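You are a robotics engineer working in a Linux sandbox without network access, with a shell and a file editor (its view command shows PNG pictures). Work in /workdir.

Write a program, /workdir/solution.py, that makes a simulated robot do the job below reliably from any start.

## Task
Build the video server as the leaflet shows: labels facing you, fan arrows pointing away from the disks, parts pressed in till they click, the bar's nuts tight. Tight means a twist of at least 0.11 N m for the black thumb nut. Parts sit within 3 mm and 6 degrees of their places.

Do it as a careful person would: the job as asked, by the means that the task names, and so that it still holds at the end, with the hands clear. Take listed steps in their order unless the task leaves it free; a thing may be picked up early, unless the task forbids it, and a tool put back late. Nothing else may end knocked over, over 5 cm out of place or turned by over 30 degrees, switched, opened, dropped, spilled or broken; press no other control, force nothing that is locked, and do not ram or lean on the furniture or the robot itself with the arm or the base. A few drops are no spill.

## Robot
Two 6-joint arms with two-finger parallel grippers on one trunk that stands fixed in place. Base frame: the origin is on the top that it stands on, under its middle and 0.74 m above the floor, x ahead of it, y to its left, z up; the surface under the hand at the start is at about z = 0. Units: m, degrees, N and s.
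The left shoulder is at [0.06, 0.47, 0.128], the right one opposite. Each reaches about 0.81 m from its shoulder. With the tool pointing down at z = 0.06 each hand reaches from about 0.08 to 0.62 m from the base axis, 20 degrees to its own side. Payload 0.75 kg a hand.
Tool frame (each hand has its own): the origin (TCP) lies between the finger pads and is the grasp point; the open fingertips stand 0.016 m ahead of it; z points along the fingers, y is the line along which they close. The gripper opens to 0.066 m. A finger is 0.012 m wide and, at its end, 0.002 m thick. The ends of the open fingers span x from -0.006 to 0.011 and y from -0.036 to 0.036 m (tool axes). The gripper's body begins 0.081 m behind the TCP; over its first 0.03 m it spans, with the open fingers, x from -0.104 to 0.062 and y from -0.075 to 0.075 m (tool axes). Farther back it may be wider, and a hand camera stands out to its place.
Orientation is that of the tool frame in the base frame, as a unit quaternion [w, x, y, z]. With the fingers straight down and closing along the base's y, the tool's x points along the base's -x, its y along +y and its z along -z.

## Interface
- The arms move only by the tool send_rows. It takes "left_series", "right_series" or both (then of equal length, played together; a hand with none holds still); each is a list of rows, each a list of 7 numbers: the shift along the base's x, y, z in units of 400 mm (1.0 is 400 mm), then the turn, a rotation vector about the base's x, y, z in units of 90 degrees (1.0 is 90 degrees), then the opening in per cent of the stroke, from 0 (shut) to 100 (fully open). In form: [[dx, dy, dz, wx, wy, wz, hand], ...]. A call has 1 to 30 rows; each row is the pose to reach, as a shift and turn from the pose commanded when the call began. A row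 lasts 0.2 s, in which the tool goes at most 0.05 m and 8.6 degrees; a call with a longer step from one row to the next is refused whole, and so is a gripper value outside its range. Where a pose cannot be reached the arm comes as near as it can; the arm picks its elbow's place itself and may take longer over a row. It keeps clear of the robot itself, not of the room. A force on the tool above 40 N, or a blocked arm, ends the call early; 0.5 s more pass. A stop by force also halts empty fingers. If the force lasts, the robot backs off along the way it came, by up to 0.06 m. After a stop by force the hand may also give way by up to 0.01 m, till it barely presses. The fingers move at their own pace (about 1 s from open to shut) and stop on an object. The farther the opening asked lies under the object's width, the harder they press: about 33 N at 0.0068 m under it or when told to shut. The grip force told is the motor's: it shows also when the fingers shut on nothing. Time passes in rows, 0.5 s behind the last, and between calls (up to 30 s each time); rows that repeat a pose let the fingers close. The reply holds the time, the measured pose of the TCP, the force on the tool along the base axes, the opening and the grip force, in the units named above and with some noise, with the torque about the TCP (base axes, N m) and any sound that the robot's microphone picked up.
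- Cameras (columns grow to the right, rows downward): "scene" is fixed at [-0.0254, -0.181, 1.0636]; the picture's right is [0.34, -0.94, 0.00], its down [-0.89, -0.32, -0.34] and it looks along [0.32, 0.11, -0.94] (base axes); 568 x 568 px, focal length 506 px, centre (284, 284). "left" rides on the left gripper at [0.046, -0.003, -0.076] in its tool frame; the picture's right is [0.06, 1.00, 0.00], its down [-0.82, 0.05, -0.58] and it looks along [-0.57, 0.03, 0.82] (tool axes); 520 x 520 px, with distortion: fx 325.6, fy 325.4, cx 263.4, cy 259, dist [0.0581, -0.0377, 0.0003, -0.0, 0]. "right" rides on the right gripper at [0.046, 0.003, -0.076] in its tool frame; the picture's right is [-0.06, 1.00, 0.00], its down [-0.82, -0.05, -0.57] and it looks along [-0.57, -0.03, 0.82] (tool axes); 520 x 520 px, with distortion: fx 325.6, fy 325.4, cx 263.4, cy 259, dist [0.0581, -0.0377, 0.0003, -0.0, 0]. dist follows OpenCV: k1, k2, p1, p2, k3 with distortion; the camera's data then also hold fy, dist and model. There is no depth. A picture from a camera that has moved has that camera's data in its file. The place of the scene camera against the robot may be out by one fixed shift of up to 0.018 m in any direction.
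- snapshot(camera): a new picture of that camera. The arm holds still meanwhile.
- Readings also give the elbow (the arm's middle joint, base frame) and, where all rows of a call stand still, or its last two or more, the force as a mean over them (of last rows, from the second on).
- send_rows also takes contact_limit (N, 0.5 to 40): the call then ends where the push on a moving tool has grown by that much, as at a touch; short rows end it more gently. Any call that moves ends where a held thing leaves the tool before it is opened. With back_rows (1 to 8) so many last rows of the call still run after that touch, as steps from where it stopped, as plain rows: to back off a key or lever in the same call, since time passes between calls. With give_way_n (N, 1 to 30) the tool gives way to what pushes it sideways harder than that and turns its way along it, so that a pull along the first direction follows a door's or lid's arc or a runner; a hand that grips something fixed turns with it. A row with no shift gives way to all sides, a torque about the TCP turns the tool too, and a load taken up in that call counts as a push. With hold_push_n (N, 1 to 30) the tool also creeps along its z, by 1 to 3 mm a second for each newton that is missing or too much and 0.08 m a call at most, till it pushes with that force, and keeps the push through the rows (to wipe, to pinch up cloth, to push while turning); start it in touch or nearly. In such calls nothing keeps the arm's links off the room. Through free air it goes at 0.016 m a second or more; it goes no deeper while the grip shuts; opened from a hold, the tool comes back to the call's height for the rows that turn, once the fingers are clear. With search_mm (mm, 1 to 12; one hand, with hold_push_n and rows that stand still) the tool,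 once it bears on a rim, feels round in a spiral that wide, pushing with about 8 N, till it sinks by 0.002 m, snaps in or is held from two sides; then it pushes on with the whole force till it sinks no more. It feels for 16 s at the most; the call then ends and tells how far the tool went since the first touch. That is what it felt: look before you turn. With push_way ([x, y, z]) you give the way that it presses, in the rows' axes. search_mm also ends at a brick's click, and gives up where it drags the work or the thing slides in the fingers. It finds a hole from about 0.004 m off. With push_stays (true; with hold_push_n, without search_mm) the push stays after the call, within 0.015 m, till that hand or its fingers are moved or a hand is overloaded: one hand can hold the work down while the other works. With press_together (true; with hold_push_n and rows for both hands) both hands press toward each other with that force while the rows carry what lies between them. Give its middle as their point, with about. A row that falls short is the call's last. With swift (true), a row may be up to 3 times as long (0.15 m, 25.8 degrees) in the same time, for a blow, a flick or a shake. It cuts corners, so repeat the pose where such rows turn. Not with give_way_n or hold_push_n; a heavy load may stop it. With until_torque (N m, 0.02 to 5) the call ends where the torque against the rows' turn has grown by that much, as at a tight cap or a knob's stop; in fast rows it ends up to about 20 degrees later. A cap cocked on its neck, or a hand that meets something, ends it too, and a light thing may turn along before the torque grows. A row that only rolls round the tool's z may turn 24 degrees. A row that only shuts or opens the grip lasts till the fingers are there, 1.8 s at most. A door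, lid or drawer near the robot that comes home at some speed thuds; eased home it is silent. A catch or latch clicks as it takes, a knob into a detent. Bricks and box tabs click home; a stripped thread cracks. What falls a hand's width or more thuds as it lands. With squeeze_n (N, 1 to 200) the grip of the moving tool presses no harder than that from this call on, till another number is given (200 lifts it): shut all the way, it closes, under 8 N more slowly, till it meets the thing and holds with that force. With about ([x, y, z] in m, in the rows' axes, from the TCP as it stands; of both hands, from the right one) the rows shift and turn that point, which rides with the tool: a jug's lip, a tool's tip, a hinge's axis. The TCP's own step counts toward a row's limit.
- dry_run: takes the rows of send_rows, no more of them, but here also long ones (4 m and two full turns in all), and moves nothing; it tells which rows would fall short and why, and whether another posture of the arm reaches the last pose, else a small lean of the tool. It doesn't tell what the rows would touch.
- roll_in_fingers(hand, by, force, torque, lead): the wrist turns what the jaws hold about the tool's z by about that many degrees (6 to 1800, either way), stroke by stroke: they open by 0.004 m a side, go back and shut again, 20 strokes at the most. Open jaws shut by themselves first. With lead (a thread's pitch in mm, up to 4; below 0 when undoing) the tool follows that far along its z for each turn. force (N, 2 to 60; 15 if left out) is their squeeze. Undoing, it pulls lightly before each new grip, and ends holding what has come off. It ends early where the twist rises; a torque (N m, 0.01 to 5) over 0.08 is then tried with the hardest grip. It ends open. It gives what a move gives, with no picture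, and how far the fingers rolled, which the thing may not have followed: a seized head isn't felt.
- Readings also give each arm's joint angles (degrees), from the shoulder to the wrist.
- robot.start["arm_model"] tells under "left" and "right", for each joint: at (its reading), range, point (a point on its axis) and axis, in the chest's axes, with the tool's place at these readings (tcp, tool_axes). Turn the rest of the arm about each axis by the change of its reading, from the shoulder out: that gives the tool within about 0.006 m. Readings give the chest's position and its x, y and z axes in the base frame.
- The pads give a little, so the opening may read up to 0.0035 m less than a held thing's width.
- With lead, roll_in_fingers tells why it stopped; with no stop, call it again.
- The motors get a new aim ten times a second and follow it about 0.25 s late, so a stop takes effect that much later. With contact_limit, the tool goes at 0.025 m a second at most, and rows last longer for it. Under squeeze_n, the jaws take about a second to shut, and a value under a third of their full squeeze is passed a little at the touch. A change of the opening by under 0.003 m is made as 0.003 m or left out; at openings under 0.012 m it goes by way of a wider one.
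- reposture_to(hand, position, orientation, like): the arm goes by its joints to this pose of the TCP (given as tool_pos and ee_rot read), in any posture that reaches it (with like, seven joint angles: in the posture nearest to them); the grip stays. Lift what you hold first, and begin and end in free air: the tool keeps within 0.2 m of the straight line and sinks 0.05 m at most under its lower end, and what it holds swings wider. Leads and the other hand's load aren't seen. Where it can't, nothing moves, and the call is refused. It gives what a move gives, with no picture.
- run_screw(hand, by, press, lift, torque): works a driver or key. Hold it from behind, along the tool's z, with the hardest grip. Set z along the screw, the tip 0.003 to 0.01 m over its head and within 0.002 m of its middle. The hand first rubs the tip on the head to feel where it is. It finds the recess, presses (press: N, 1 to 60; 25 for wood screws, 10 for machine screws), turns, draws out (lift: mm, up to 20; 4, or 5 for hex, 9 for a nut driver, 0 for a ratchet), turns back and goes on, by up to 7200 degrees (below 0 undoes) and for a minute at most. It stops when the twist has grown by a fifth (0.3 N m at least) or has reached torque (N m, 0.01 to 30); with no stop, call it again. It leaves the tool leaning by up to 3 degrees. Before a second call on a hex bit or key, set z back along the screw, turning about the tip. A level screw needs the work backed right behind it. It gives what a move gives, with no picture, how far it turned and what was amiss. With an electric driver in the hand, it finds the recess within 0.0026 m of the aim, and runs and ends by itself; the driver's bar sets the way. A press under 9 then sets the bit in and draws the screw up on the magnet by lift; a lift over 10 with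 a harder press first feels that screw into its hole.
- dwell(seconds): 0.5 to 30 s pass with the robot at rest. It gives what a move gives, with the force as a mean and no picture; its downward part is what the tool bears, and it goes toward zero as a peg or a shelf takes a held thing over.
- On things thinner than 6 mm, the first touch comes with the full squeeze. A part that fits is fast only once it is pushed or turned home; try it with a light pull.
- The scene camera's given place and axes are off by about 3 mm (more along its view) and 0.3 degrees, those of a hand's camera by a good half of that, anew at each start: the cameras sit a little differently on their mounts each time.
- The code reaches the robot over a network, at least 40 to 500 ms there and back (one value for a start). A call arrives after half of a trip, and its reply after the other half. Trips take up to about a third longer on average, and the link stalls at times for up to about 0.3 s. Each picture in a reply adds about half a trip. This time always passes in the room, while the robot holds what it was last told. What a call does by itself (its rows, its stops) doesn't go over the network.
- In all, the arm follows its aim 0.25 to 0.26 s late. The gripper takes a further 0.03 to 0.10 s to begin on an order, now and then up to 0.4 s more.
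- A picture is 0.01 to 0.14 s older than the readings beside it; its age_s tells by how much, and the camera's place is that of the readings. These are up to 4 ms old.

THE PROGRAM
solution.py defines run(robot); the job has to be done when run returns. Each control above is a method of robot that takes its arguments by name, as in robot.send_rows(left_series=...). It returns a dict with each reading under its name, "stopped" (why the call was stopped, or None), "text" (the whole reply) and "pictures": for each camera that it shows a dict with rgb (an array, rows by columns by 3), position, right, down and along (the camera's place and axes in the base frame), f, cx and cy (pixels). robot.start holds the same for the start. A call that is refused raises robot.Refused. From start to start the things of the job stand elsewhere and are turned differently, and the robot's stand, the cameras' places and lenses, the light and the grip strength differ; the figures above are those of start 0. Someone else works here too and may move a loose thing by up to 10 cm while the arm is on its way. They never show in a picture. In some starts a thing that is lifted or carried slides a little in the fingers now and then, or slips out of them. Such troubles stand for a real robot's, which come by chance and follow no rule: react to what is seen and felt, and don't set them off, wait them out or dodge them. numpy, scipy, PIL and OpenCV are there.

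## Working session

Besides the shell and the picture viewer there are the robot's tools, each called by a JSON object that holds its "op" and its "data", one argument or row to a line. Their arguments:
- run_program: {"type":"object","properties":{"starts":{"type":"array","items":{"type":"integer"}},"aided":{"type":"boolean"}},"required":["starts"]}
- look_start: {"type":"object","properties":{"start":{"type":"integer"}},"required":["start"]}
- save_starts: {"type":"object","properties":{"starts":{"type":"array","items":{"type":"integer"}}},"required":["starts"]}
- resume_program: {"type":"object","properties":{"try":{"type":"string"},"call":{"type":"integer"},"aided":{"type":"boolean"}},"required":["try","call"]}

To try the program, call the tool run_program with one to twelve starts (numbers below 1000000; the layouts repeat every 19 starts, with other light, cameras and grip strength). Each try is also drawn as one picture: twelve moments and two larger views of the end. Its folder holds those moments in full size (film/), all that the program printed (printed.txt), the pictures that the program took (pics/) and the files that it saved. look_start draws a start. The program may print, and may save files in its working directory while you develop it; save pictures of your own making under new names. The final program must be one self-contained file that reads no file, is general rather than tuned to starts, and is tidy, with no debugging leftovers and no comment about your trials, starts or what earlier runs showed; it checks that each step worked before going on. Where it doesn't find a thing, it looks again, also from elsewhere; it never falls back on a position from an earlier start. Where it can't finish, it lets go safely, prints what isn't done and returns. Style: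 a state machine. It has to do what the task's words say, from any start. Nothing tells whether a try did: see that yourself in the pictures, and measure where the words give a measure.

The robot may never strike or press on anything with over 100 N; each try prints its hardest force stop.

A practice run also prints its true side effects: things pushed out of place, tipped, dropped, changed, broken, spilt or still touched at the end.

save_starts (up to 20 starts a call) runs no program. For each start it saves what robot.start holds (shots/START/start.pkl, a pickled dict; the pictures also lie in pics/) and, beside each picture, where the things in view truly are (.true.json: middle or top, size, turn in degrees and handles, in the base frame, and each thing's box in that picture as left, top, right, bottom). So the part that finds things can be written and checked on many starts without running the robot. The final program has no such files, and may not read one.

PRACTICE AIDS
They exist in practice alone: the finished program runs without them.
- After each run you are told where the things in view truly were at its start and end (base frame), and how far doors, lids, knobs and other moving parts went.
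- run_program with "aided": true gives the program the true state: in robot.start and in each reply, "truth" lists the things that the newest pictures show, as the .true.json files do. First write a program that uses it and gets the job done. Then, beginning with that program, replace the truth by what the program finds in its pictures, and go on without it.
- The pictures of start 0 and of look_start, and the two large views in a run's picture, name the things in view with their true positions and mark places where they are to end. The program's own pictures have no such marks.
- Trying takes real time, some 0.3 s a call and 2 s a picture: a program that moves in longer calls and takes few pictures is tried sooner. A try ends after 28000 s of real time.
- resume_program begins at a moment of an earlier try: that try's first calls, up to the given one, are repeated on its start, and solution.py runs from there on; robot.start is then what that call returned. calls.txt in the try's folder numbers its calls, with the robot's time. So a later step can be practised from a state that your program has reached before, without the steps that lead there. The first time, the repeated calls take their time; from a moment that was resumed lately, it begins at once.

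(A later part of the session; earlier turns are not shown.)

```bash
cd /workdir; cat src/d_vision.py src/h_kinds.py
```

```text
# ----------------------------------------------------------------------------
# Pictures, and fitting shapes to their edges
# ----------------------------------------------------------------------------

class View:
    """A picture with its lens, the camera's pose and what is known to be in it: the
    scenery, and the riders, whose poses are given in the camera's frame."""

    def __init__(self, picture, pose, scenery=(), riders=()):
        self.rgb, self.pose, self.scenery, self.riders = picture["rgb"], pose, scenery, riders
        self.focal = np.array([picture["f"], picture.get("fy", picture["f"])], float)
        self.centre = np.array([picture["cx"], picture["cy"]], float)
        self.lens = np.array(picture.get("dist", np.zeros(5)), float)
        self.size = np.array(self.rgb.shape[1::-1])

    def scene(self, bodies=()):
        return [*bodies, *(body for body in self.scenery if body not in bodies),
                *(Body(rider.shape, self.pose @ rider.pose) for rider in self.riders)]

    def bend(self, xy):
        x, y = xy[..., 0], xy[..., 1]
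        k1, k2, p1, p2, k3 = self.lens
        r = np.minimum(x * x + y * y, 1.8)
        radial = 1 + r * (k1 + r * (k2 + r * k3))
        return np.stack([x * radial + 2 * p1 * x * y + p2 * (r + 2 * x * x),
                         y * radial + 2 * p2 * x * y + p1 * (r + 2 * y * y)], -1)

    def pixels(self, xy):
        return self.bend(xy) * self.focal + self.centre

    def slopes(self, pixels):
        bent = (np.asarray(pixels, float) - self.centre) / self.focal
        xy = bent
        for _ in range(4):
            xy = xy + bent - self.bend(xy)
        return xy

    def project(self, points):
        local = apply(inv(self.pose), points)
        return self.pixels(local[..., :2] / np.maximum(local[..., 2:], 1.0))

    def inside(self, pixels, margin=0):
        return np.all((pixels >= margin) & (pixels <= self.size - 1 - margin), -1)

    def rays(self, pixels):
        xy = self.slopes(pixels)
        return np.concatenate([xy, np.ones_like(xy[..., :1])], -1) @ self.pose[:3, :3].T

    def on_level(self, pixels, height):
        rays, eye = self.rays(pixels), self.pose[:3, 3]
        return eye + rays * (height - eye[2]) / np.minimum(rays[..., 2:], -1e-3)

    def colours(self, pixels, blur):
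        """The blurred picture's colours at an array of pixels."""
        flat = pixels.reshape(len(pixels), -1, 2).astype(np.float32)
        low = np.clip([flat[..., k].min() - 3 * blur for k in (0, 1)], 0, self.size - 2).astype(int)
        high = np.clip([flat[..., k].max() + 3 * blur + 2 for k in (0, 1)], 2, self.size).astype(int)
        image = cv2.GaussianBlur(self.rgb[low[1]:high[1], low[0]:high[0]].astype(np.float32), (0, 0), blur)
        values = cv2.remap(image, flat - low.astype(np.float32), None, cv2.INTER_LINEAR, borderMode=cv2.BORDER_REPLICATE)
        return values.reshape(pixels.shape[:-1] + (3,))

    def cast(self, scene, xy):
        """For rays of these slopes: the depth, the body hit and its colour."""
        xy = xy.astype(np.float32)
        order = np.argsort(xy[:, 0])
        x, y = xy[order].T
        rays = np.stack([x, y, np.ones_like(x)])
        depth = np.full(len(x), np.inf, np.float32)
        hit = np.full(len(x), -1)
        colour = np.full((len(x), 3), np.nan, np.float32)
        for index, body in enumerate(scene):
            shape, local = body.shape, inv(self.pose) @ body.pose
            corners = apply(local, shape.corners)
            flat = corners[:, :2] / np.maximum(corners[:, 2:], 1e-3)
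            low, high = np.minimum.reduceat(flat, shape.starts), np.maximum.reduceat(flat, shape.starts)
            ahead = np.maximum.reduceat(corners[:, 2], shape.starts) > 0
            first, last = np.searchsorted(x, low[:, 0]), np.searchsorted(x, high[:, 0])
            for k in np.flatnonzero(ahead & (last > first)):
                band = y[first[k]:last[k]]
                ids = first[k] + np.flatnonzero((band > low[k, 1]) & (band < high[k, 1]))
                if not len(ids):
                    continue
                solid = shape.solids[k]
                normals = solid.planes[:, :3] @ local[:3, :3].T
                offsets = solid.planes[:, 3] + normals @ local[:3, 3]
                front = offsets < 0
                if not front.any():
                    continue
                nearness = (normals / offsets[:, None]).astype(np.float32) @ rays[:, ids]
                enter, leave = nearness[front].min(0), nearness[~front].max(0, initial=1e-9)
                got = enter > np.maximum(leave, 1 / depth[ids])
                face = nearness[front][:, got].argmin(0)
                shade = 0.7 + 0.3 * solid.planes[front, :3] @ body.pose[2, :3]
                ids = ids[got]
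                depth[ids], hit[ids] = 1 / enter[got], index
                colour[ids] = shade[face, None] * solid.colour
        back = np.argsort(order)
        return depth[back], hit[back], colour[back]

    def sees(self, scene, points, slack=1.0):
        local = apply(inv(self.pose), points)
        xy = local[:, :2] / np.maximum(local[:, 2:], 1.0)
        return ((local[:, 2] > 1) & self.inside(self.pixels(xy), 3)
                & (self.cast(scene, xy)[0] > local[:, 2] - slack))


class Edges:
    """How well a picture shows the edges of some bodies, as they are shifted sideways.

    Across each edge the expected run of colours is compared with the picture. The bodies
    are taken to move together, by a step about the pivot."""

    HALF = 7
    VIVID = (2 * np.eye(3) - 1 / 3).astype(np.float32)

    def __init__(self, view, scene, bodies, pivot, reach=5.0, grain=1.0, most=700, marks_only=False):
        self.count = 0
        self.pitch = pitch = 0.5 * grain
        eye, to_camera = view.pose[:3, 3], inv(view.pose)
        points, tangents = [], []
        for body in bodies:
            shape = body.shape
            ways = unit(apply(inv(body.pose), eye) - shape.points)
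            facing = np.einsum("nkj,nj->nk", shape.sides, ways) > 0
            shown = np.where(shape.smooth, facing[:, 0] != facing[:, 1], facing.any(1))
            if marks_only:
                shown &= (shape.outward * ways).sum(1) > 0.33
            points.append(apply(body.pose, shape.points[shown]))
            tangents.append(shape.tangents[shown] @ body.pose[:3, :3].T)
        points, tangents = np.vstack(points), np.vstack(tangents)
        ids = np.flatnonzero(view.inside(view.project(points), 3 + 3 * grain))
        ids = ids[np.random.default_rng(0).permutation(len(ids))[:4 * most]]
        ids = ids[view.sees(scene, points[ids], 0.4)][:int(1.6 * most)]
        if not len(ids):
            return
        local, along = apply(to_camera, points[ids]), tangents[ids] @ view.pose[:3, :3]
        xy = local[:, :2] / local[:, 2:]
        way = along[:, :2] - xy * along[:, 2:]
        way, length = unit(way), np.minimum(norm(way, axis=1), 1)
        across = way[:, ::-1] * [-1, 1]
        pixel = 1 / view.focal[0]

        # The expected profiles, blurred like the picture.
        spots = (np.arange(-self.HALF - 3, self.HALF + 3) + 0.5) * pitch
        colours = view.cast(scene, (xy[:, None] + across[:, None] * spots[:, None] * pixel).reshape(-1, 2))[2]
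        jumps = np.diff(colours.reshape(len(ids), -1, 3), axis=1) @ self.VIVID
        own = norm(jumps[:, self.HALF + 2], axis=1)
        keep = np.flatnonzero((own > 9) & np.isfinite(jumps).all((1, 2)))[:most]
        if not len(keep):
            return
        lag = np.arange(-self.HALF - 2, self.HALF + 3)
        kernel = np.exp(-0.5 * ((lag[2:-2, None] - lag) / 2.2) ** 2)
        window = np.exp(-0.5 * (lag[2:-2] / 4.5) ** 2)
        expected = np.einsum("ij,njc->nic", kernel / kernel[self.HALF].sum(), jumps[keep])
        ids, local, xy, way, across = ids[keep], local[keep], xy[keep], way[keep], across[keep]

        # The profiles in the picture, and their likeness to the expected ones at each shift.
        span = int(np.ceil(reach / pitch))
        spots = (np.arange(-self.HALF - span - 1, self.HALF + span + 1) + 0.5) * pitch * pixel
        lines = xy[:, None] + across[:, None] * spots[:, None]
        lines = view.pixels(lines)[:, None] + (way[:, None] * np.c_[[-1.2, 0, 1.2]] * grain)[:, :, None]
        seen = view.colours(lines, 0.65 * grain).mean(1) @ self.VIVID
        seen = np.lib.stride_tricks.sliding_window_view(np.diff(seen, axis=1), 2 * self.HALF + 1, axis=1)
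        strength = np.sqrt(np.einsum("nic,i->n", expected ** 2, window))
        energy = np.einsum("nsci,nsci,i->ns", seen, seen, window.astype(np.float32))
        overlap = np.einsum("nsci,nic->ns", seen, (expected * window[:, None]).astype(np.float32))
        floor = 2.5 ** 2 + (0.12 * strength) ** 2
        self.likeness = overlap / strength[:, None] / np.sqrt(energy + floor[:, None])
        self.shifts = np.arange(-span, span + 1) * pitch
        self.weight = np.minimum(own[keep] / 45, 1.0) * length[keep]
        self.count, self.points = len(ids), points[ids]
        pull = np.c_[across, -(across * xy).sum(1)] / local[:, 2:] / pixel @ view.pose[:3, :3].T
        self.jacobian = np.c_[pull, rad(np.cross(self.points - pivot, pull))]

    def likeness_at(self, steps):
        """Each edge's likeness after each of these steps."""
        index = np.rint((self.jacobian @ steps.T - self.shifts[0]) / self.pitch).astype(int)
        values = np.take_along_axis(self.likeness, np.clip(index, 0, len(self.shifts) - 1), 1)
        return np.where((index >= 0) & (index < len(self.shifts)), values, 0)

    def merit(self, steps):
        return self.weight @ np.maximum(self.likeness_at(steps), 0) ** 2

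    def offsets(self, step, sigma):
        """Where each edge is found near its place after the step, and how surely."""
        now = self.jacobian @ step
        odds = np.exp(12 * (self.likeness - 0.55) - 0.5 * ((self.shifts - now[:, None]) / sigma) ** 2)
        total = odds.sum(1) + 1e-12
        found = odds @ self.shifts / total
        return found, self.weight * total / (total + 3) / (1 + ((found - now) / sigma) ** 2)


class Fit:
    """The step that lays edges on a picture, its information, the bias that the prior gave
    it and the share of edges found."""

    def __init__(self, edge_sets, prior, start=None, search=0):
        edge_sets = [e for e in edge_sets if e.count]
        self.step, self.bias, self.information = np.zeros(6), np.zeros(6), np.zeros((6, 6))
        self.share, self.count = 0.0, sum(e.weight.sum() for e in edge_sets)
        if not edge_sets:
            return
        centre = np.zeros(6) if start is None else start
        stiffness, step = inv(prior), np.zeros(6)
        if search:
            step = self.best_guess(edge_sets, prior, search)
        for sigma in (4, 3, 2.5, 2, 2, 2):
            information, pull = np.zeros((6, 6)), np.zeros(6)
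            for e in edge_sets:
                found, weight = e.offsets(step, sigma * e.pitch)
                weight = weight / (1.6 * e.pitch) ** 2 / np.sqrt(1 + e.count / 60)
                information += e.jacobian.T * weight @ e.jacobian
                pull += e.jacobian.T * weight @ found
            step = np.linalg.solve(information + stiffness, pull + stiffness @ centre)
        self.step, self.information = step, information
        self.bias = step - np.linalg.solve(information + 0.02 * stiffness, pull + 0.02 * stiffness @ centre)
        self.share = sum(e.weight @ np.clip(e.likeness_at(step[None])[:, 0] * 2.5 - 0.75, 0, 1)
                         for e in edge_sets) / self.count

    @staticmethod
    def best_guess(edge_sets, prior, tries):
        rng, root = np.random.default_rng(1), np.linalg.cholesky(prior)
        steps = np.vstack([np.zeros(6), rng.normal(size=(tries, 6)) @ root.T])
        for scale in (0.4, 0.2, 0.1, 0):
            merit = sum(e.merit(steps) for e in edge_sets)
            merit *= 1 - 0.01 * (np.linalg.solve(root, steps.T) ** 2).sum(0)
            best = steps[np.argsort(-merit)[:8]]
            steps = np.vstack([best, np.repeat(best, tries // 16, 0)
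                               + scale * rng.normal(size=(8 * (tries // 16), 6)) @ root.T])
        return best[0]


def align(views, bodies, pivot, prior, move_views=False, finest=1.0):
    """Lays the bodies on their edges in the views, from coarse to fine. Moves either the
    bodies together or the views. Returns the last fit, with the whole step."""
    points = np.vstack([apply(body.pose, body.shape.points[::3]) for body in bodies])
    steps = np.linalg.cholesky(prior).T[:, None]
    blur = size = 0.0
    for view in views:
        shown = points[view.inside(view.project(points))]
        if len(shown):
            moved = shown + steps[..., :3] + np.cross(rad(steps[..., 3:]), shown - pivot)
            blur = max(blur, np.median(norm(view.project(moved) - view.project(shown), axis=(0, 2))))
            size = max(size, np.ptp(view.project(shown), axis=0).max())
    grains = [grain for grain, least in ((5, 10), (3, 4.5), (1.8, 1.8))
              if blur > least and finest < grain < size / 14] + [finest]
    total = np.zeros(6)
    for stage, grain in enumerate(grains):
        reach = 4.5 * grain if stage else np.clip(2.4 * blur, 4 * grain, 45)
        edge_sets = [Edges(view, view.scene(bodies), bodies, pivot, reach, grain, 700 if grain < 2 else 350)
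                     for view in views]
        fit = Fit(edge_sets, prior, -total, search=500 if stage == 0 and blur > 1.8 else 0)
        motion = nudged(shift(*pivot), fit.step) @ shift(*-pivot)
        for thing in views if move_views else bodies:
            thing.pose = (inv(motion) if move_views else motion) @ thing.pose
        total, pivot = total + fit.step, apply(inv(motion) if move_views else motion, pivot)
    fit.step = total
    return fit


# ----------------------------------------------------------------------------
# The sorts of part: how they rest, are gripped and go in
# ----------------------------------------------------------------------------

SAME = (np.eye(4),)
HALF_TURNS = (np.eye(4), rz(180))
BRICK_TURNS = (np.eye(4), rz(180), rx(180), ry(180))
SQUARE_TURNS = tuple(flip @ ry(angle) for flip in HALF_TURNS for angle in range(0, 360, 90))
ROUND_TURNS = tuple(rz(angle) for angle in range(0, 360, 15))
FACES = (Z, -Z, X, -X, Y, -Y)

Hold = collections.namedtuple("Hold", "axis width point outward span aside depth cost", defaults=(Z, 30, 3.0, 6.0, 0))
Hold.__doc__ = """Grips that close along an axis, from within span of the outward direction. The point
lies that far aside of the tool's axis and that deep between the fingers."""
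Fitting = collections.namedtuple("Fitting", "entry end force lean")
Fitting.__doc__ = """Heights over the seat at which a part meets the rim and rests unpressed, the force
that clicks it in, and how far the hand may lean meanwhile."""


def upright(up):
    """The least turn that brings this direction of a part to the top."""
    return rx(180) if up[2] < -0.999 else turn(unit(np.cross(up, Z)) * deg(np.arccos(min(up[2], 1))))


class Kind:
    """Turns that are alike leave a part as it is; twins differ only by its marks. Ups are
    its sides that can be on top as it rests."""

    def __init__(self, name, shape, colour, holds, fitting, ups=(Z,), alike=SAME, twins=SAME, racks=(),
                 weight=0.3, least_share=0.38):
        self.name, self.shape, self.colour, self.fitting = name, shape, colour, fitting
        self.least_share = least_share
        self.ups, self.alike, self.twins = ups, np.array(alike), np.array(twins)
        self.racks, self.weight = racks, weight
        self.skin = skin([solid for solid in shape.solids if solid not in shape.marks], 5)
        self.size = shape.high - shape.low
        self.bulky = self.size.max() > 50 and min(hold.width for hold in holds) > 10
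        self.tops = np.array([same[:3, :3] @ up for same in alike for up in ups or [Z]])
        grips = []
        for hold in holds:
            for axis in (hold.axis, -hold.axis):
                frame = shift(*hold.point)
                frame[:3, :3] = np.c_[np.cross(hold.outward, axis), axis, -hold.outward]
                for angle in np.arange(-hold.span, hold.span + 1, 5 if hold.span < 50 else 7.5):
                    grips.append((frame @ ry(angle) @ shift(-hold.aside, 0, hold.depth - TIP[2]), hold.width, hold.cost))
        self.grips, self.widths, self.grip_costs = map(np.array, zip(*grips))

    def outlines(self):
        """Attitudes at rest that differ in outline."""
        kept, same = [], np.array([a @ b for a in self.alike for b in self.twins])
        for attitude in (yaw @ upright(up) for up in self.ups for yaw in ROUND_TURNS):
            if not kept or np.abs(np.array(kept)[:, None] - attitude @ same).max((2, 3)).min() > 0.05:
                kept.append(attitude)
        return kept


def disk_kind(name):
    return Kind(name + " disk", DISKS[name], DISK_COLOURS[name], [Hold(X, 15, (0, 0, 30))], Fitting(32.3, 2.1, 32, 25),
                (), twins=HALF_TURNS, racks=[shift(*rack, 46.3) for rack in DISK_RACKS], weight=2.0)


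HEAT_SINK = Kind("heat sink", SINK, (95, 92, 88), [Hold(X, 40, (0, 0, 6))], Fitting(4.4, 0, 0, 20),
                 alike=HALF_TURNS, weight=0.8, least_share=0.55)
PUSH_PIN = Kind("push pin", PIN, WHITE,
                [Hold(Y, 13, (0, 0, 5.5), Z, 180, 3.8, 2.6), Hold(Y, 13, (0, 0, 2.5), X, 10, 3.8, 2.6, cost=1),
                 Hold(Z, 21, (0, 0, 0), X, 15, 3.8, 4), Hold(Z, 12, (5.6, 0, 4.5), X, 0, 3.8, 2.6, cost=8)],
                Fitting(9, 4, 18, 55), (X, -Z), ROUND_TURNS,
                racks=[shift(*stand, STAND_TOP + 1.5) for stand in PIN_STANDS], weight=0, least_share=0.72)
MEMORY_MODULE = Kind("memory module", MEMORY, LEAF, [Hold(X, 4, (0, 0, 5))], Fitting(17.1, 5.8, 18, 20),
                     (), twins=HALF_TURNS, racks=[shift(*rack, 23) for rack in MEMORY_RACKS], weight=0.1)
POWER_CARD = Kind("camera power card", CARD, PURPLE, [Hold(X, 1.6, (0, 0, 12))], Fitting(17.1, 6.2, 20, 20),
                  (), twins=HALF_TURNS, racks=[shift(*CARD_RACK, 34)])
POWER_MODULE = Kind("power module", POWER, ORANGE,
                    [Hold(X, 26, 10 * side * Z, side * Z, 90) for side in (1, -1)]
                    + [Hold(Z, 46, 4 * face + 8 * end, unit(face + end), 60) for face in (X, -X) for end in (Y, -Y)],
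                    Fitting(10.1, 5.6, 18, 50), FACES, twins=BRICK_TURNS, weight=1.2, least_share=0.6)
CASE_FAN = Kind("case fan", FAN, BLACK,
                [Hold(Y, 25, 18 * side, side, 45) for side in FACES[:4]]
                + [Hold(np.cross(Y, side), 60, 4 * face + 12 * side, unit(face + side), 52.5, cost=0.5)
                   for face in (Y, -Y) for side in FACES[:4]],
                Fitting(15.1, 0.9, 22, 50), FACES, twins=SQUARE_TURNS, weight=0.5, least_share=0.55)
CLAMP_BAR = Kind("disk clamp bar", BAR, (170, 170, 160), [Hold(Y, 18, (0, 0, 4), span=20)], Fitting(14.1, 0, 0, 20),
                 alike=BRICK_TURNS, racks=[shift(*BAR_RACK, 20)])
THUMB_NUT = Kind("thumb nut", NUT, BLACK, [Hold(Y, 19.5, (0, 0, 4.5), span=45, aside=0.5)], Fitting(8.4, 4.6, 0, 1),
                 (Z, X), [flip @ yaw for flip in (np.eye(4), rx(180)) for yaw in ROUND_TURNS],
                 weight=0, least_share=0.72)

# The leaflet's steps: each part and its seat in the chassis.
STEPS = [(HEAT_SINK, shift(CPU_X, PCB_Y, 34.7)),
         *((PUSH_PIN, shift(CPU_X, PCB_Y + side * PIN_SPAN, 29.8)) for side in (-1, 1)),
         *((MEMORY_MODULE, shift(x, PCB_Y, PCB + 15)) for x in MEMORY_XS),
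         (POWER_CARD, shift(CARD_X, PCB_Y, PCB + 26)),
         (POWER_MODULE, shift(POWER_X, PCB_Y, PCB + 23)),
         *((CASE_FAN, shift(x, FAN_Y, FLOOR + 30)) for x in FAN_XS[::-1]),
         *((disk_kind(name), shift(x, DISK_Y, PCB + 38)) for name, x in zip(DISK_COLOURS, DISK_XS)),
         (CLAMP_BAR, shift(0, DISK_Y, POST_TOP + 3)),
         *((THUMB_NUT, shift(side * STUD_X, DISK_Y, 105.3)) for side in (-1, 1))]


class Part(Body):
    """A part that has been found. Its carrier is the tray if it is in a rack, and the
    chassis if it is in its seat. The evidence speaks for each of its twin poses. The mishaps
    are the arms, and the poses of their hands, with which it has given trouble."""

    def __init__(self, kind, pose, carrier=None):
        super().__init__(kind.shape, pose)
        self.kind, self.carrier, self.in_hand, self.built = kind, carrier, None, False
        self.share, self.evidence, self.mishaps = 0.0, np.zeros(len(kind.twins)), []

    @property
    def failures(self):
        return len(self.mishaps)

    def likely_poses(self):
        return self.pose @ self.kind.twins[self.evidence > self.evidence.max() - 8]


# ----------------------------------------------------------------------------
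# What is known to be on the table
# ----------------------------------------------------------------------------

class World:
    """The kit, its surroundings and the parts found so far, in the kit's frame."""

    def __init__(self):
        self.chassis, self.tray, self.table = (Body(shape, np.eye(4)) for shape in (CHASSIS, TRAY, TABLE_TOP))
        self.kit = [self.chassis, self.tray]
        self.leaflet, self.walls = Body(LEAFLET, LEAFLET_PLACE), Body(WALLS, WALLS_PLACE)
        self.stand = Body(STAND, shift(-310, 5, 0))
        self.unsurveyed, self.clutter = [Body(UNSURVEYED, np.eye(4))], None
        self.parts, self.reliefs = [], {}

    def fixtures(self):
        return [self.chassis, self.tray, self.table, self.leaflet, self.walls, self.stand]

    def bodies(self):
        return self.fixtures() + self.parts

    def loose(self, kind):
        return [part for part in self.parts if part.kind is kind and not part.built]

    def move(self, carrier, pose):
        motion = pose @ inv(carrier.pose)
        for body in [carrier, *(part for part in self.parts if part.carrier is carrier)]:
            body.pose = motion @ body.pose

    def relief(self, *without, cloths=True):
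        loose = [body for body in self.parts + self.unsurveyed if body not in without]
        return self.kept_relief(loose, self.kept_relief(self.fixtures(), self.clutter if cloths else None))

    def kept_relief(self, bodies, ground=None):
        key = ground, *((body.shape, body.pose.tobytes()) for body in bodies)
        self.reliefs[key] = self.reliefs.pop(key, None) or Relief(bodies, ground)
        if len(self.reliefs) > 5:
            del self.reliefs[next(iter(self.reliefs))]
        return self.reliefs[key]

    def beyond_tray(self, points):
        x, y, _ = np.moveaxis(apply(inv(self.tray.pose), points), -1, 0)
        return np.max([BOARD_X[0] - x, x - BOARD_X[1], BOARD_Y[0] - y, y - BOARD_Y[1]], 0)

    def floor(self, points):
        """The height of the table or the tray under some points."""
        return BOARD_TOP * (self.beyond_tray(points) < 0)

    def settled(self, kind, pose, view):
        """The pose in which a part rests near this one: flat, or leaning on the tray's edge. A small
        part is put on the tray or beside it, so that it keeps its place in the view."""
        up = kind.tops[(kind.tops @ pose[2, :3]).argmax()]
        flat = placed(upright(pose[:3, :3] @ up) @ pose, pose[:3, 3] * [1, 1, 0])
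        points = apply(flat, kind.skin)
        lowest = points[:, 2].min()
        if kind.size.max() < 30:
            eye, way = view.pose[:3, 3], pose[:3, 3] - view.pose[:3, 3]
            places = eye + np.outer(np.array([BOARD_TOP, 0]) - lowest - eye[2], way / way[2])
            misfits = np.maximum(self.beyond_tray(places) * [1, -1] + [0, 6.5], 0)
            return placed(flat, places[(misfits + 0.1 * norm(places - pose[:3, 3], axis=1)).argmin()])
        sole = points[points[:, 2] < lowest + 0.1]
        floor = self.floor(sole)
        if np.ptp(floor) == 0:
            return shift(z=floor[0] - lowest) @ flat
        slopes = np.stack(np.meshgrid(*[np.linspace(-0.36, 0.36, 37)] * 2), -1).reshape(-1, 2)
        heights = (floor - slopes @ (sole[:, :2] - flat[:2, 3]).T).max(1)
        best = (heights + 0.1 * norm(slopes, axis=1)).argmin()
        tilt = inv(upright(unit(np.r_[-slopes[best], 1])))
        return placed(tilt @ flat, flat[:3, 3] + Z * (heights[best] - lowest / tilt[2, 2]))
```

```bash
cd /workdir; cat src/i_finding.py src/j_planning.py
```

```text
# ----------------------------------------------------------------------------
# Finding the parts in pictures
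# ----------------------------------------------------------------------------

PITCH, CLOSE_BY = 2.0, 230.0
CELLS = np.mgrid[-340:440:PITCH, -660:520:PITCH, :1][..., 0].transpose(1, 2, 0).astype(np.float32)
TONES = np.array([[1 / 3, 1 / 3, 1 / 3], [1.4, -1.4, 0], [0.7, 0.7, -1.4]], np.float32)
Lead = collections.namedtuple("Lead", "promise kind point distance", defaults=(190,))


def tone(colours):
    """Brightness and hue of colours, on a scale where light adds."""
    return np.log(np.asarray(colours, np.float32) + 6) @ TONES.T


def blurred(values, weights, size):
    """The weighted mean round each cell, and the weight that went into it."""
    def box_blur(image):
        return cv2.blur(cv2.blur(image.astype(np.float32), (size, size)), (size, size))
    total = box_blur(weights)
    if values.ndim > weights.ndim:
        weights, total = weights[..., None], total[..., None]
    return box_blur(values * weights) / (total + 1e-3), total


def peaks_of(image, size, least):
    return np.argwhere((image == cv2.dilate(image, np.ones((size, size)))) & (image > least))


class Ground:
    """The bare table and tray as a picture shows them, seen from above and freed from the light."""

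    def __init__(self, view, world):
        self.view, eye = view, view.pose[:3, 3]
        reach, rough = np.clip(2.1 * eye[2], 330, 520), CELLS[::6, ::6]
        i, j = np.nonzero(view.inside(view.project(rough)) & (norm(rough - eye, axis=2) < reach))
        self.window = np.s_[6 * i.min(initial=60):6 * i.max(initial=61), 6 * j.min(initial=90):6 * j.max(initial=91)]
        self.points = points = CELLS[self.window].copy()
        points[..., 2] = world.floor(points)
        pixels = view.project(points)
        shown = view.inside(pixels, 3) & (norm(points - eye, axis=2) < reach)
        shown[shown] = view.sees(view.scene(), points[shown], 0.06)
        colours = tone(view.colours(pixels, 1.0))
        self.shown, self.change = np.zeros_like(shown), np.zeros_like(colours, np.float16)
        self.brightness, change = colours[..., 0].copy(), colours - self.bare()
        for level in (0, BOARD_TOP):
            mask = cv2.erode((shown & (points[..., 2] == level)).astype(np.uint8), np.ones((3, 3))) > 0
            usual = mask & (norm(change[..., 1:], axis=2) < 0.45)
            if usual.sum() < 100:
                continue
            light = typical = np.median(change[usual], axis=0)
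            for scatter in (0.3, 0.2):
                weights = mask * np.exp(-0.5 * ((change - light) ** 2).sum(2) / scatter ** 2)
                light = typical + blurred(change - typical, weights, 35)[0]
            self.shown |= mask
            self.change[mask] = (change - light)[mask]

    def bare(self):
        return np.where(self.points[..., 2:] > 0, tone(BOARD), tone(TABLE))

    def patches(self, kind):
        """The patches that have this sort's colour and about its size: how clearly, and where."""
        way = tone(kind.colour) - self.bare()
        along = (self.change * way).sum(2) / (way * way).sum(2)
        aside = norm(self.change - np.clip(along, 0, 1.6)[..., None] * way, axis=2)
        likeness = np.clip(along, 0, 1) * np.exp(-0.5 * (aside / (0.2 + 0.3 * norm(way, axis=2))) ** 2)
        size = int(np.sort(kind.size)[1] / PITCH / 3) * 2 + 1
        (inner, seen), (outer, _) = blurred(likeness, self.shown, size), blurred(likeness, self.shown, 3 * size)
        contrast = (inner - outer) * np.minimum(2 * seen, 1)
        return [(contrast[tuple(spot)], self, likeness, spot) for spot in peaks_of(contrast, 2 * size + 1, 0.13)]

    def outline_guesses(self, kind, likeness, spot):
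        """How well the sort's outline covers a patch, and the poses in which it does best."""
        point, reach = self.points[tuple(spot)], int(0.3 * kind.size.max() / PITCH) + 2
        half = int(0.8 * kind.size.max() / PITCH) + 6
        shown, coloured = (cv2.getRectSubPix(np.pad(image.astype(np.float32), 1), (2 * (half + reach) + 1,) * 2,
                                             (spot[1] + 1.0, spot[0] + 1.0))
                           for image in (self.shown, likeness * self.shown))
        guesses = []
        for attitude in kind.outlines:
            corners = apply(attitude, kind.shape.corners)
            pose = placed(attitude, point - Z * corners[:, 2].min())
            corners = self.view.on_level(self.view.project(corners + pose[:3, 3]), point[2])[:, :2] - point[:2]
            middle = (corners.min(0) + corners.max(0)) / 2
            inside = np.zeros((2 * half + 1,) * 2, np.uint8)
            for solid in np.split(np.rint(8 * ((corners - middle) / PITCH + half)).astype(np.int32), kind.shape.starts[1:]):
                cv2.fillConvexPoly(inside, cv2.convexHull(solid[:, ::-1]), 1, shift=3)
            rim = cv2.dilate(inside, np.ones((7, 7))) - inside
            (filled, area), (spilt, border) = ([cv2.matchTemplate(image, mask.astype(np.float32), cv2.TM_CCORR)
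                                                for image in (coloured, shown)] for mask in (inside, rim))
            score = filled / (0.75 * area + 0.25 * inside.sum() + 1) - spilt / (border + 1)
            best = np.unravel_index(score.argmax(), score.shape)
            guesses.append((score[best], shift(*(np.array(best) - reach) * PITCH - middle) @ pose))
        guesses.sort(key=lambda guess: -guess[0])
        poses = [pose for score, pose in guesses if score > guesses[0][0] - 0.3]
        sides = [int(np.abs(pose[2, :3]).argmax()) for pose in poses]
        order = np.argsort([sides[:k].count(side) for k, side in enumerate(sides)], kind="stable")
        return guesses[0][0], self.view, [poses[k] for k in order]

    def fin_guesses(self):
        """Poses of the heat sink, which has the tray's colour: a dark hole with stripes beside it."""
        ring = np.pad(np.zeros((3, 3), np.uint8), 1, constant_values=1)
        depth = (cv2.erode(self.brightness, ring) - self.brightness) * self.shown
        yaws, across = np.arange(0, 360, 3.0), np.arange(-19.5, 20)
        fins = np.stack(np.meshgrid(across, PIN_SPAN + np.linspace(-15, 15, 5), [20.5]), -1)[:, :, 0]
        fins = np.einsum("yij,abj->yabi", spin(2, yaws), fins)
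        for spot in sorted(map(tuple, peaks_of(depth, 5, 0.2)), key=lambda spot: -depth[spot])[:6]:
            hole = self.view.on_level(self.view.project(self.points[spot]), self.points[spot][2] + 7.5)
            pixels = self.view.project(hole + fins)
            slopes = np.diff(tone(self.view.colours(pixels, 0.6))[..., 0]) * self.view.inside(pixels)[..., 1:]
            stripes = np.abs(np.clip(slopes, -0.2, 0.2).mean(1) @ np.exp(2j * np.pi * across[1:] / FIN_PITCH)) / 4
            yield stripes.max(), self.view, [shift(*hole) @ rz(yaws[stripes.argmax()]) @ shift(0, PIN_SPAN, 6.5)]


class Strangers:
    """The cells at which a picture shows something of a strange hue, such as a cloth."""

    def __init__(self, ground):
        self.view, self.window, self.shown = ground.view, ground.window, ground.shown
        self.strange = ground.shown & (norm(ground.change[..., 1:], axis=2) > 0.5)


def clutter(all_strangers, parts):
    """A relief of the things that belong neither to the kit nor to its parts."""
    votes = np.zeros(CELLS.shape[:2])
    for seen in all_strangers:
        seen.strange[seen.strange] = seen.view.sees(parts, CELLS[seen.window][seen.strange])
        votes[seen.window] += seen.shown * np.where(seen.strange, 1, -1)
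    mask = cv2.morphologyEx((votes > 0).astype(np.uint8), cv2.MORPH_CLOSE, np.ones((5, 5)))
    mask = cv2.morphologyEx(mask, cv2.MORPH_OPEN, np.ones((11, 11)))
    heights = np.minimum(0.8 * PITCH * cv2.distanceTransform(mask, cv2.DIST_L2, 3), 40) + BOARD_TOP * mask
    heights, relief = np.kron(heights, np.ones((int(PITCH),) * 2)), Relief([])
    i, j = (CELLS[0, 0, :2] - Relief.LOW).astype(int)
    relief.heights[i:i + heights.shape[0], j:j + heights.shape[1]] = heights
    return relief


def best_views(views, part, count=3):
    """The views that show most of a part."""
    points = apply(part.pose, part.kind.skin[::max(1, len(part.kind.skin) // 60)])

    def worth(view):
        pixels = view.project(points)
        if not view.inside(pixels).any():
            return 0
        seen = view.sees([body for body in view.scene() if body is not part], points, 2).mean()
        return seen ** 2 * cv2.contourArea(cv2.convexHull(pixels.astype(np.float32))) ** 0.5

    rated = sorted(((worth(view), k) for k, view in enumerate(views)), reverse=True)
    return [views[k] for value, k in rated[:count] if value > 0.45 * rated[0][0]]


def hue_agreement(part, views):
    """How well the pictures agree with the colours of the part's top, from 0 to 1."""
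    points, misses = apply(part.pose, 0.9 * part.kind.skin), []
    points = points[points[:, 2] > np.interp(0.75, (0, 1), (points[:, 2].min(), points[:, 2].max()))]
    for view in views:
        pixels = view.project(points[::max(1, len(points) // 60)])
        _, hit, expected = view.cast(view.scene([part]), view.slopes(pixels))
        shown = view.inside(pixels) & (hit == 0)
        if shown.any():
            seen, hue = tone(view.colours(pixels[shown], 1.0))[:, 1:], tone(expected[shown])[:, 1:]
            strength = np.clip((seen * hue).sum(1) / ((hue * hue).sum(1) + 1e-6), 0.5, 1.3)
            misses += list(norm(seen - strength[:, None] * hue, axis=1))
    return 1 / (1 + (np.median(misses) / (0.6 + 0.15 * norm(tone(part.kind.colour)[1:]))) ** 4) if misses else 0


def rate(part, fit, views):
    """How surely a fit shows the part. Chance fits come more easily from afar."""
    far = all(norm(view.pose[:3, 3] - part.pose[:3, 3]) > CLOSE_BY for view in views)
    return fit.share * min(fit.count / 16, 1) * hue_agreement(part, views) * (0.84 if far else 1)


def fit_part(part, views, world, *doubts):
    """Lays a resting part on its edges, trying each doubt: how far it may be off, in mm."""
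    start, results = part.pose if part.carrier else world.settled(part.kind, part.pose, views[0]), []
    for doubt in doubts:
        tilt = 0.5 + (np.abs(start[2, :3]).max() < 0.999) * (1 + doubt / 3)
        prior = spread(doubt, doubt, 0.2 + tilt / 2, tilt, tilt, min(10, deg(1.6 * doubt / part.kind.size.max())))
        part.pose = start
        prior = {world.tray: spread(0.3, 0.4, 0.3, 0.4, 0.4, 0.3),
                 world.chassis: spread(doubt / 2, doubt / 2, 2 + doubt, 1 + doubt, 1 + doubt, doubt)}.get(part.carrier, prior)
        fit = align(views, [part], start[:3, 3], prior)
        results.append((rate(part, fit, views), part.pose))
    part.share, part.pose = max(results, key=lambda result: result[0])
    return part.share


def read_marks(part, view):
    """Adds what a view shows of the part's marks, and turns the part to its likeliest twin pose."""
    twins = part.kind.twins
    poses = part.pose @ twins
    for k, part.pose in enumerate(poses if len(twins) > 1 else ()):
        edges = Edges(view, view.scene([part]), [part], part.pose[:3, 3], reach=1.5, marks_only=True)
        if edges.count:
            part.evidence[k] += edges.weight @ (edges.likeness.max(1) - 0.5)
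    best = part.evidence.argmax()
    part.pose = poses[best]
    part.evidence = part.evidence[[np.abs(twins - twins[best] @ twin).sum((1, 2)).argmin() for twin in twins]]


def find_leaflet(world, views):
    """Lays the leaflet, which leans behind the kit, on its edges."""
    leaflet, results = world.leaflet, []
    points = apply(LEAFLET_PLACE, LEAFLET.points[LEAFLET.points[:, 2] < 120])
    views = sorted(views, key=lambda view: -view.inside(view.project(points)).sum())[:6]
    for y in range(-40, 41, 20):
        leaflet.pose = shift(y=y) @ LEAFLET_PLACE
        fit = align(views, [leaflet], leaflet.pose[:3, 3], spread(7, 8, 0.1, 0.1, 2, 1.2), finest=1.8)
        results.append((fit.share, leaflet.pose))
    leaflet.pose = max(results, key=lambda result: result[0])[1]


class Finder:
    """Searches pictures for the parts that are missing, and tells where to look next."""

    def __init__(self, world):
        self.world, self.views, self.strangers = world, [], []
        self.leads, self.visited, self.fruitless = [], [], 0
        self.coverage = np.zeros(CELLS.shape[:2], np.float32)

    def missing(self):
        wanted = collections.Counter(kind for kind, _ in STEPS)
        return wanted - collections.Counter(part.kind for part in self.world.parts)

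    def search(self, views):
        self.views = self.views[-20:] + views
        self.fruitless += 1
        for kind in self.missing():
            self.keep(self.in_racks(kind))
        grounds = [Ground(view, self.world) for view in views]
        for ground in grounds:
            distance = norm(ground.points - ground.view.pose[:3, 3], axis=2)
            self.coverage[ground.window] += ground.shown * (250 / distance) ** 3
            self.strangers.append(Strangers(ground))
        for kind, count in sorted(self.missing().items(), key=lambda item: -item[0].size.prod()):
            if kind.ups:
                self.keep(self.on_ground(kind, grounds, count))
        self.world.clutter = clutter(self.strangers, self.world.parts)

    def keep(self, parts):
        for part in sorted(parts, key=lambda part: -part.share):
            if part.kind not in self.missing() or not self.has_room(part):
                continue
            if part.share > part.kind.least_share:
                self.world.parts.append(part)
                self.fruitless = 0
                for view in self.views:
                    view.scenery.append(part)
            else:
                self.leads.append(Lead(part.share / part.kind.least_share, part.kind, part.pose[:3, 3]))

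    def has_room(self, part):
        if part.carrier:
            return all(norm(part.pose[:3, 3] - other.pose[:3, 3]) > 20 for other in self.world.parts)
        points = apply(part.pose, 0.85 * part.kind.skin)
        heights = self.world.relief(cloths=False).height(points[:, 0], points[:, 1])
        return np.mean(heights > BOARD_TOP + 3) < 0.04

    def confirm(self, part):
        views = best_views(self.views, part, 6)
        if views and part.share > 0.5 * part.kind.least_share:
            for view in views:
                read_marks(part, view)
            fit_part(part, views[:3], self.world, 1, 2.5)
        return part

    def in_racks(self, kind):
        for rack in kind.racks:
            part = Part(kind, self.world.tray.pose @ rack, self.world.tray)
            fit_part(part, best_views(self.views, part, 2), self.world, 0)
            yield self.confirm(part)

    def sightings(self, kind, grounds, most):
        if kind is HEAT_SINK:
            return [guess for ground in grounds for guess in ground.fin_guesses()]
        patches = sorted((patch for ground in grounds for patch in ground.patches(kind)), key=lambda patch: -patch[0])
        points, sightings = [], []
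        for _, ground, likeness, spot in patches:
            point = ground.points[tuple(spot)]
            if (len(points) < most and ground.view.sees(self.world.parts, point[None])[0]
                    and sum(norm(point - other) < 0.7 * kind.size.max() for other in points) < 2):
                points.append(point)
                sightings.append(ground.outline_guesses(kind, likeness, spot))
        return sightings

    def on_ground(self, kind, grounds, count):
        """Fits the sort to the best sightings, and to the very best in many attitudes. The others are leads."""
        most, sure, parts = 4 + int(len(grounds) * count / 3), [], []
        doubts = [1.3] if kind is HEAT_SINK else [2 + kind.size.max() / 25, 12][:1 + (kind is CASE_FAN)]

        def is_new(pose):
            return all(norm(pose[:3, 3] - other.pose[:3, 3]) > 0.7 * kind.size.max() for other in sure)

        for score, view, poses in sorted(self.sightings(kind, grounds, most + 6), key=lambda sighting: -sighting[0]):
            guesses = list(filter(self.has_room, (Part(kind, self.world.settled(kind, pose, view)) for pose in poses)))
            if not guesses or not is_new(guesses[0].pose):
                continue
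            self.leads.append(Lead(1.3 * score, kind, guesses[0].pose[:3, 3]))
            if len(parts) < most and len(sure) < count and score > 0.2:
                guesses = guesses[:18 if len(parts) - len(sure) < 2 else 4]
                shown = best_views(self.views, guesses[0], 2) or [view]
                for guess in guesses:
                    if fit_part(guess, shown, self.world, *doubts) > kind.least_share + 0.1:
                        break
                parts.append(self.confirm(max(guesses, key=lambda guess: guess.share)))
                if parts[-1].share > kind.least_share + 0.03 and is_new(parts[-1].pose):
                    sure.append(parts[-1])
        return parts

    def revisit(self, view, wanted):
        """Fits a part and its neighbours to a close view. Those that are gone are forgotten."""
        for part in [part for part in self.world.parts if not part.built]:
            points = apply(part.pose, part.kind.skin[::max(1, len(part.kind.skin) // 60)])
            shown = view.sees([body for body in view.scene() if body is not part], points, 2).mean()
            if part is wanted or (shown > 0.8 and not part.carrier
                                  and norm(part.pose[:3, 3] - wanted.pose[:3, 3]) < 110):
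                before = part.pose
                if fit_part(part, [view], self.world, 1, 2 + part.kind.size.max() / 25) > 0.8 * part.kind.least_share:
                    read_marks(part, view)
                else:
                    part.pose = before
                    if part.carrier is not self.world.chassis or part.failures > 3:
                        self.forget(part)
                        view.scenery.remove(part)

    def forget(self, part):
        """Gives up on where a part was, and on all pictures that may show it there."""
        self.world.parts.remove(part)
        self.views, self.visited, self.fruitless = [], [], 0
        self.leads.append(Lead(2, part.kind, part.pose[:3, 3] * [1, 1, 0], 270))
        self.coverage += 1
        self.coverage[norm(CELLS - self.leads[-1].point, axis=2) < 140] = 0

    def next_place(self, arms):
        """The best lead that has not been followed up, in turns with what has been seen least. When
        that leads nowhere, everything is looked over anew."""
        if self.fruitless % 36 == 12:
            self.coverage[:] = 0
        known = [part.pose[:3, 3] for part in self.world.parts]
        leads = [lead for lead in self.leads if lead.kind in self.missing() and lead.promise > 0.45
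                 and all(norm((lead.point - point)[:2]) > 20 for point in known)
                 and all(norm(np.r_[lead.point[:2], lead.distance] - place) > 25 for place in self.visited)]
        if leads and len(self.visited) % 3 < 1 + (self.fruitless < 12):
            _, _, point, distance = max(leads, key=lambda lead: lead.promise)
        else:
            reach = np.min([norm((CELLS - apply(arm.calibration.base, arm.chain.shoulder))[..., :2], axis=2)
                            for arm in arms], 0)
            ahead = apply(inv(self.world.stand.pose), CELLS)
            free = self.world.relief().height(CELLS[..., 0], CELLS[..., 1]) <= BOARD_TOP
            unseen = np.exp(-self.coverage) * free * (reach < 640) * (ahead[..., 0] > 20) * (np.abs(ahead[..., 1]) < 540)
            point = CELLS.reshape(-1, 3)[cv2.GaussianBlur(unseen.astype(np.float32), (0, 0), 14).argmax()]
            self.coverage[norm(CELLS - point, axis=2) < 50] += 1
            distance = 190
        self.visited.append(np.r_[point[:2], distance])
        return point, distance
# ----------------------------------------------------------------------------
# Planning grips, and resting places between them
# ----------------------------------------------------------------------------

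Transfer = collections.namedtuple("Transfer", "arm grip width start target role openings cost")
WIND = 158.0


def free_spots(world, relief, arms, part):
    """A few places on the table or the tray with room for a part, handy for the arms."""
    grid = np.stack(np.meshgrid(np.arange(-240, 300, 20.0), np.arange(-480, 400, 20.0), [0.0]), -1).reshape(-1, 3)
    grid[:, 2] = world.floor(grid)
    circle = spin(2, np.arange(0, 360, 20.0))[:, :, 0]
    disc = grid[:, None] + np.vstack([circle * (part.kind.size.max() / 2 + 4) * k for k in (0.3, 0.65, 1)])
    flat = (relief.height(disc[..., 0], disc[..., 1], 3) == grid[:, 2:]) & (world.floor(disc) == grid[:, 2:])
    grid = grid[flat.all(1)]
    ring = grid[:, None] + np.vstack([circle * radius for radius in (60, 110)])
    crowding = np.minimum(relief.height(ring[..., 0], ring[..., 1], 4), 100).mean(1)
    spots = []
    for arm in arms:
        reach = norm((grid - apply(arm.calibration.base, arm.chain.shoulder))[:, :2], axis=1)
        chosen = []
        for spot in grid[np.argsort(np.abs(reach - 380) + 3 * crowding + 0.1 * norm(grid - part.pose[:3, 3], axis=1))]:
            if len(chosen) < 4 and all(norm(spot - other) > 70 for other in chosen):
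                chosen.append(spot)
        spots += chosen
    return spots


class Planner:
    """Rates every grip of each arm at each pose of a part: where it is, in its seat and at
    rest on free spots. Clearance is checked only along the best chain of transfers."""

    REGRASP, MISHAP, GOOD_ENOUGH, UNCHECKED = 6.0, 6.0, 16.0, 1.0
    FITS = ((8.0, ROOMY, 0.0), (8.0, TIGHT, 1.5), (4.5, TIGHT, 5.0), (4.5, BARE, 14.0))

    def __init__(self, world, arms, part, seat, first_stops):
        self.world, self.arms, self.part, self.kind, self.first_stops = world, arms, part, part.kind, first_stops
        self.relief = world.relief(part)
        self.grips, self.widths, self.grip_costs = self.kind.grips, self.kind.widths, self.kind.grip_costs
        self.holder = next((arm for arm in arms if arm.load is part), None)
        if self.holder:
            self.grips = np.concatenate([self.grips, [inv(part.in_hand)]])
            self.widths, self.grip_costs = np.append(self.widths, self.holder.width + 1), np.append(self.grip_costs, 0)
        self.poses, self.roles = np.zeros((0, 4, 4)), np.zeros(0, str)
        self.costs, self.checked = np.zeros((0, len(arms), len(self.grips)), np.float32), set()
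        self.add(part.pose @ self.kind.alike, "start", 70)
        self.add(seat @ self.kind.alike, "seat", self.kind.fitting.lean, seat[:3, 2])

    def add(self, poses, role, lean, up=Z):
        upward = np.einsum("nj,gjk->ngk", up @ poses[:, :3, :3], self.grips[:, :3, :3])
        tilt, slope = deg(np.arccos(np.clip(-upward[..., 2], -1, 1))), deg(np.arcsin(np.abs(upward[..., 1]).clip(0, 1)))
        n, g = np.nonzero((tilt < lean + 0.5) & (slope < 22))
        tools = poses[n] @ self.grips[g]
        awkward = (1 + (role == "seat")) * (tilt[n, g] / 30) ** 2 + (slope[n, g] / 10) ** 2 + self.grip_costs[g]
        costs = np.full((len(poses), *self.costs.shape[1:]), np.inf, np.float32)
        for k, arm in enumerate(self.arms):
            q = arm.joints(np.array([tools, shift(z=self.kind.fitting.entry + 30) @ tools]))
            slack, bend = arm.slack(q).min(0), q[0, :, 2] - Chain.CRANK
            twist = q[0, :, 5] * arm.chain.sign + WIND * (role == "seat" and self.kind is THUMB_NUT)
            strain = np.maximum(55 - bend, 0) ** 2 / 100 + np.maximum(10 - slack, 0) / 4 + np.abs(twist) / 400
            for hand in (pose for culprit, pose in self.part.mishaps if culprit is arm):
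                strain += self.MISHAP * (np.abs(tools - hand) < [0.3, 0.3, 0.3, 60]).all((1, 2))
            costs[n, k, g] = np.where(slack > 1, strain + awkward + self.UNCHECKED, np.inf)
        self.poses, self.costs = np.concatenate([self.poses, poses]), np.concatenate([self.costs, costs])
        self.roles = np.append(self.roles, [role] * len(poses))

    def room(self, tools, width):
        """How wide the fingers can open at these poses of the hand, and what the lack of room costs."""
        openings, costs = np.full(len(tools), width + 4.5), np.full(len(tools), np.inf)
        for room, ease, cost in self.FITS:
            ids = np.flatnonzero(costs == np.inf)
            for opening in (min(width + room, STROKE), width):
                ids = ids[self.relief.admits(tools[ids], opening, ease)]
            openings[ids], costs[ids] = width + room, cost
        return openings, costs

    def check(self, node, k):
        """Adds the cost of tight places to the grips at one pose."""
        self.checked.add((node, k))
        costs = self.costs[node, k]
        for width in set(self.widths[np.isfinite(costs)]):
            ids = np.flatnonzero(np.isfinite(costs) & (self.widths == width))
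            costs[ids] += self.room(self.poses[node] @ self.grips[ids], width)[1] - self.UNCHECKED

    def chain(self):
        """The cheapest transfers, as (from, arm, grip, to), with their cost."""
        arrive = np.where(self.roles == "seat", 0, np.inf).astype(np.float32)
        between = (self.roles == "rack") | (self.roles == "spot")
        for _ in range(3):
            holding = (self.costs + arrive[:, None, None]).min(0)
            arrive = np.where(between, (self.costs + holding).min((1, 2)) + self.REGRASP, arrive)
        onward = np.where(np.isin(self.roles, self.first_stops), arrive, np.inf)
        leave, transfers, total = np.where(self.roles[:, None, None] == "start", self.costs, np.inf), [], np.inf
        if self.holder:
            leave[:] = np.inf
            leave[0, self.arms.index(self.holder), -1] = 0
        while not transfers or between[transfers[-1][3]]:
            costs = leave + (self.costs + onward[:, None, None]).min(0)
            node, k, g = np.unravel_index(costs.argmin(), costs.shape)
            if costs[node, k, g] == np.inf:
                break
            total = total if transfers else costs[node, k, g]
            transfers.append((node, k, g, (self.costs[:, k, g] + onward).argmin()))
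            leave[:], onward = np.inf, arrive
            leave[transfers[-1][3]] = self.costs[transfers[-1][3]]
        return transfers, total

    def solve(self):
        for _ in range(400):
            transfers, cost = self.chain()
            unchecked = {(node, k) for start, k, _, end in transfers for node in (start, end)} - self.checked
            if not unchecked:
                return transfers, cost
            for node, k in unchecked:
                self.check(node, k)
        return [], np.inf

    def rests(self):
        """Poses in which the part can be put down: in an empty rack, or on a free spot."""
        others = [part.pose[:3, 3] for part in self.world.parts if part is not self.part]
        racks = [rack for rack in (self.world.tray.pose @ rack for rack in self.kind.racks)
                 if all(norm(rack[:3, 3] - other) > 20 for other in others)]
        self.add(np.array([rack @ same for rack in racks for same in self.kind.alike]).reshape(-1, 4, 4), "rack", 56)
        attitudes = [yaw @ upright(up) for up in self.kind.ups for yaw in ROUND_TURNS]
        heights = [-apply(attitude, self.kind.shape.corners)[:, 2].min() for attitude in attitudes]
        self.add(np.array([placed(attitude, spot + height * Z)
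                           for spot in free_spots(self.world, self.relief, self.arms, self.part)
                           for attitude, height in zip(attitudes, heights)]).reshape(-1, 4, 4), "spot", 56)

    def first_transfer(self):
        transfers, cost = self.solve()
        if cost > self.GOOD_ENOUGH:
            self.rests()
            transfers, cost = self.solve()
        if transfers:
            start, k, g, end = transfers[0]
            grip, width, poses = self.grips[g], self.widths[g], self.poses[[start, end]]
            return Transfer(self.arms[k], grip, width, *poses, self.roles[end], self.room(poses @ grip, width)[0], cost)
```

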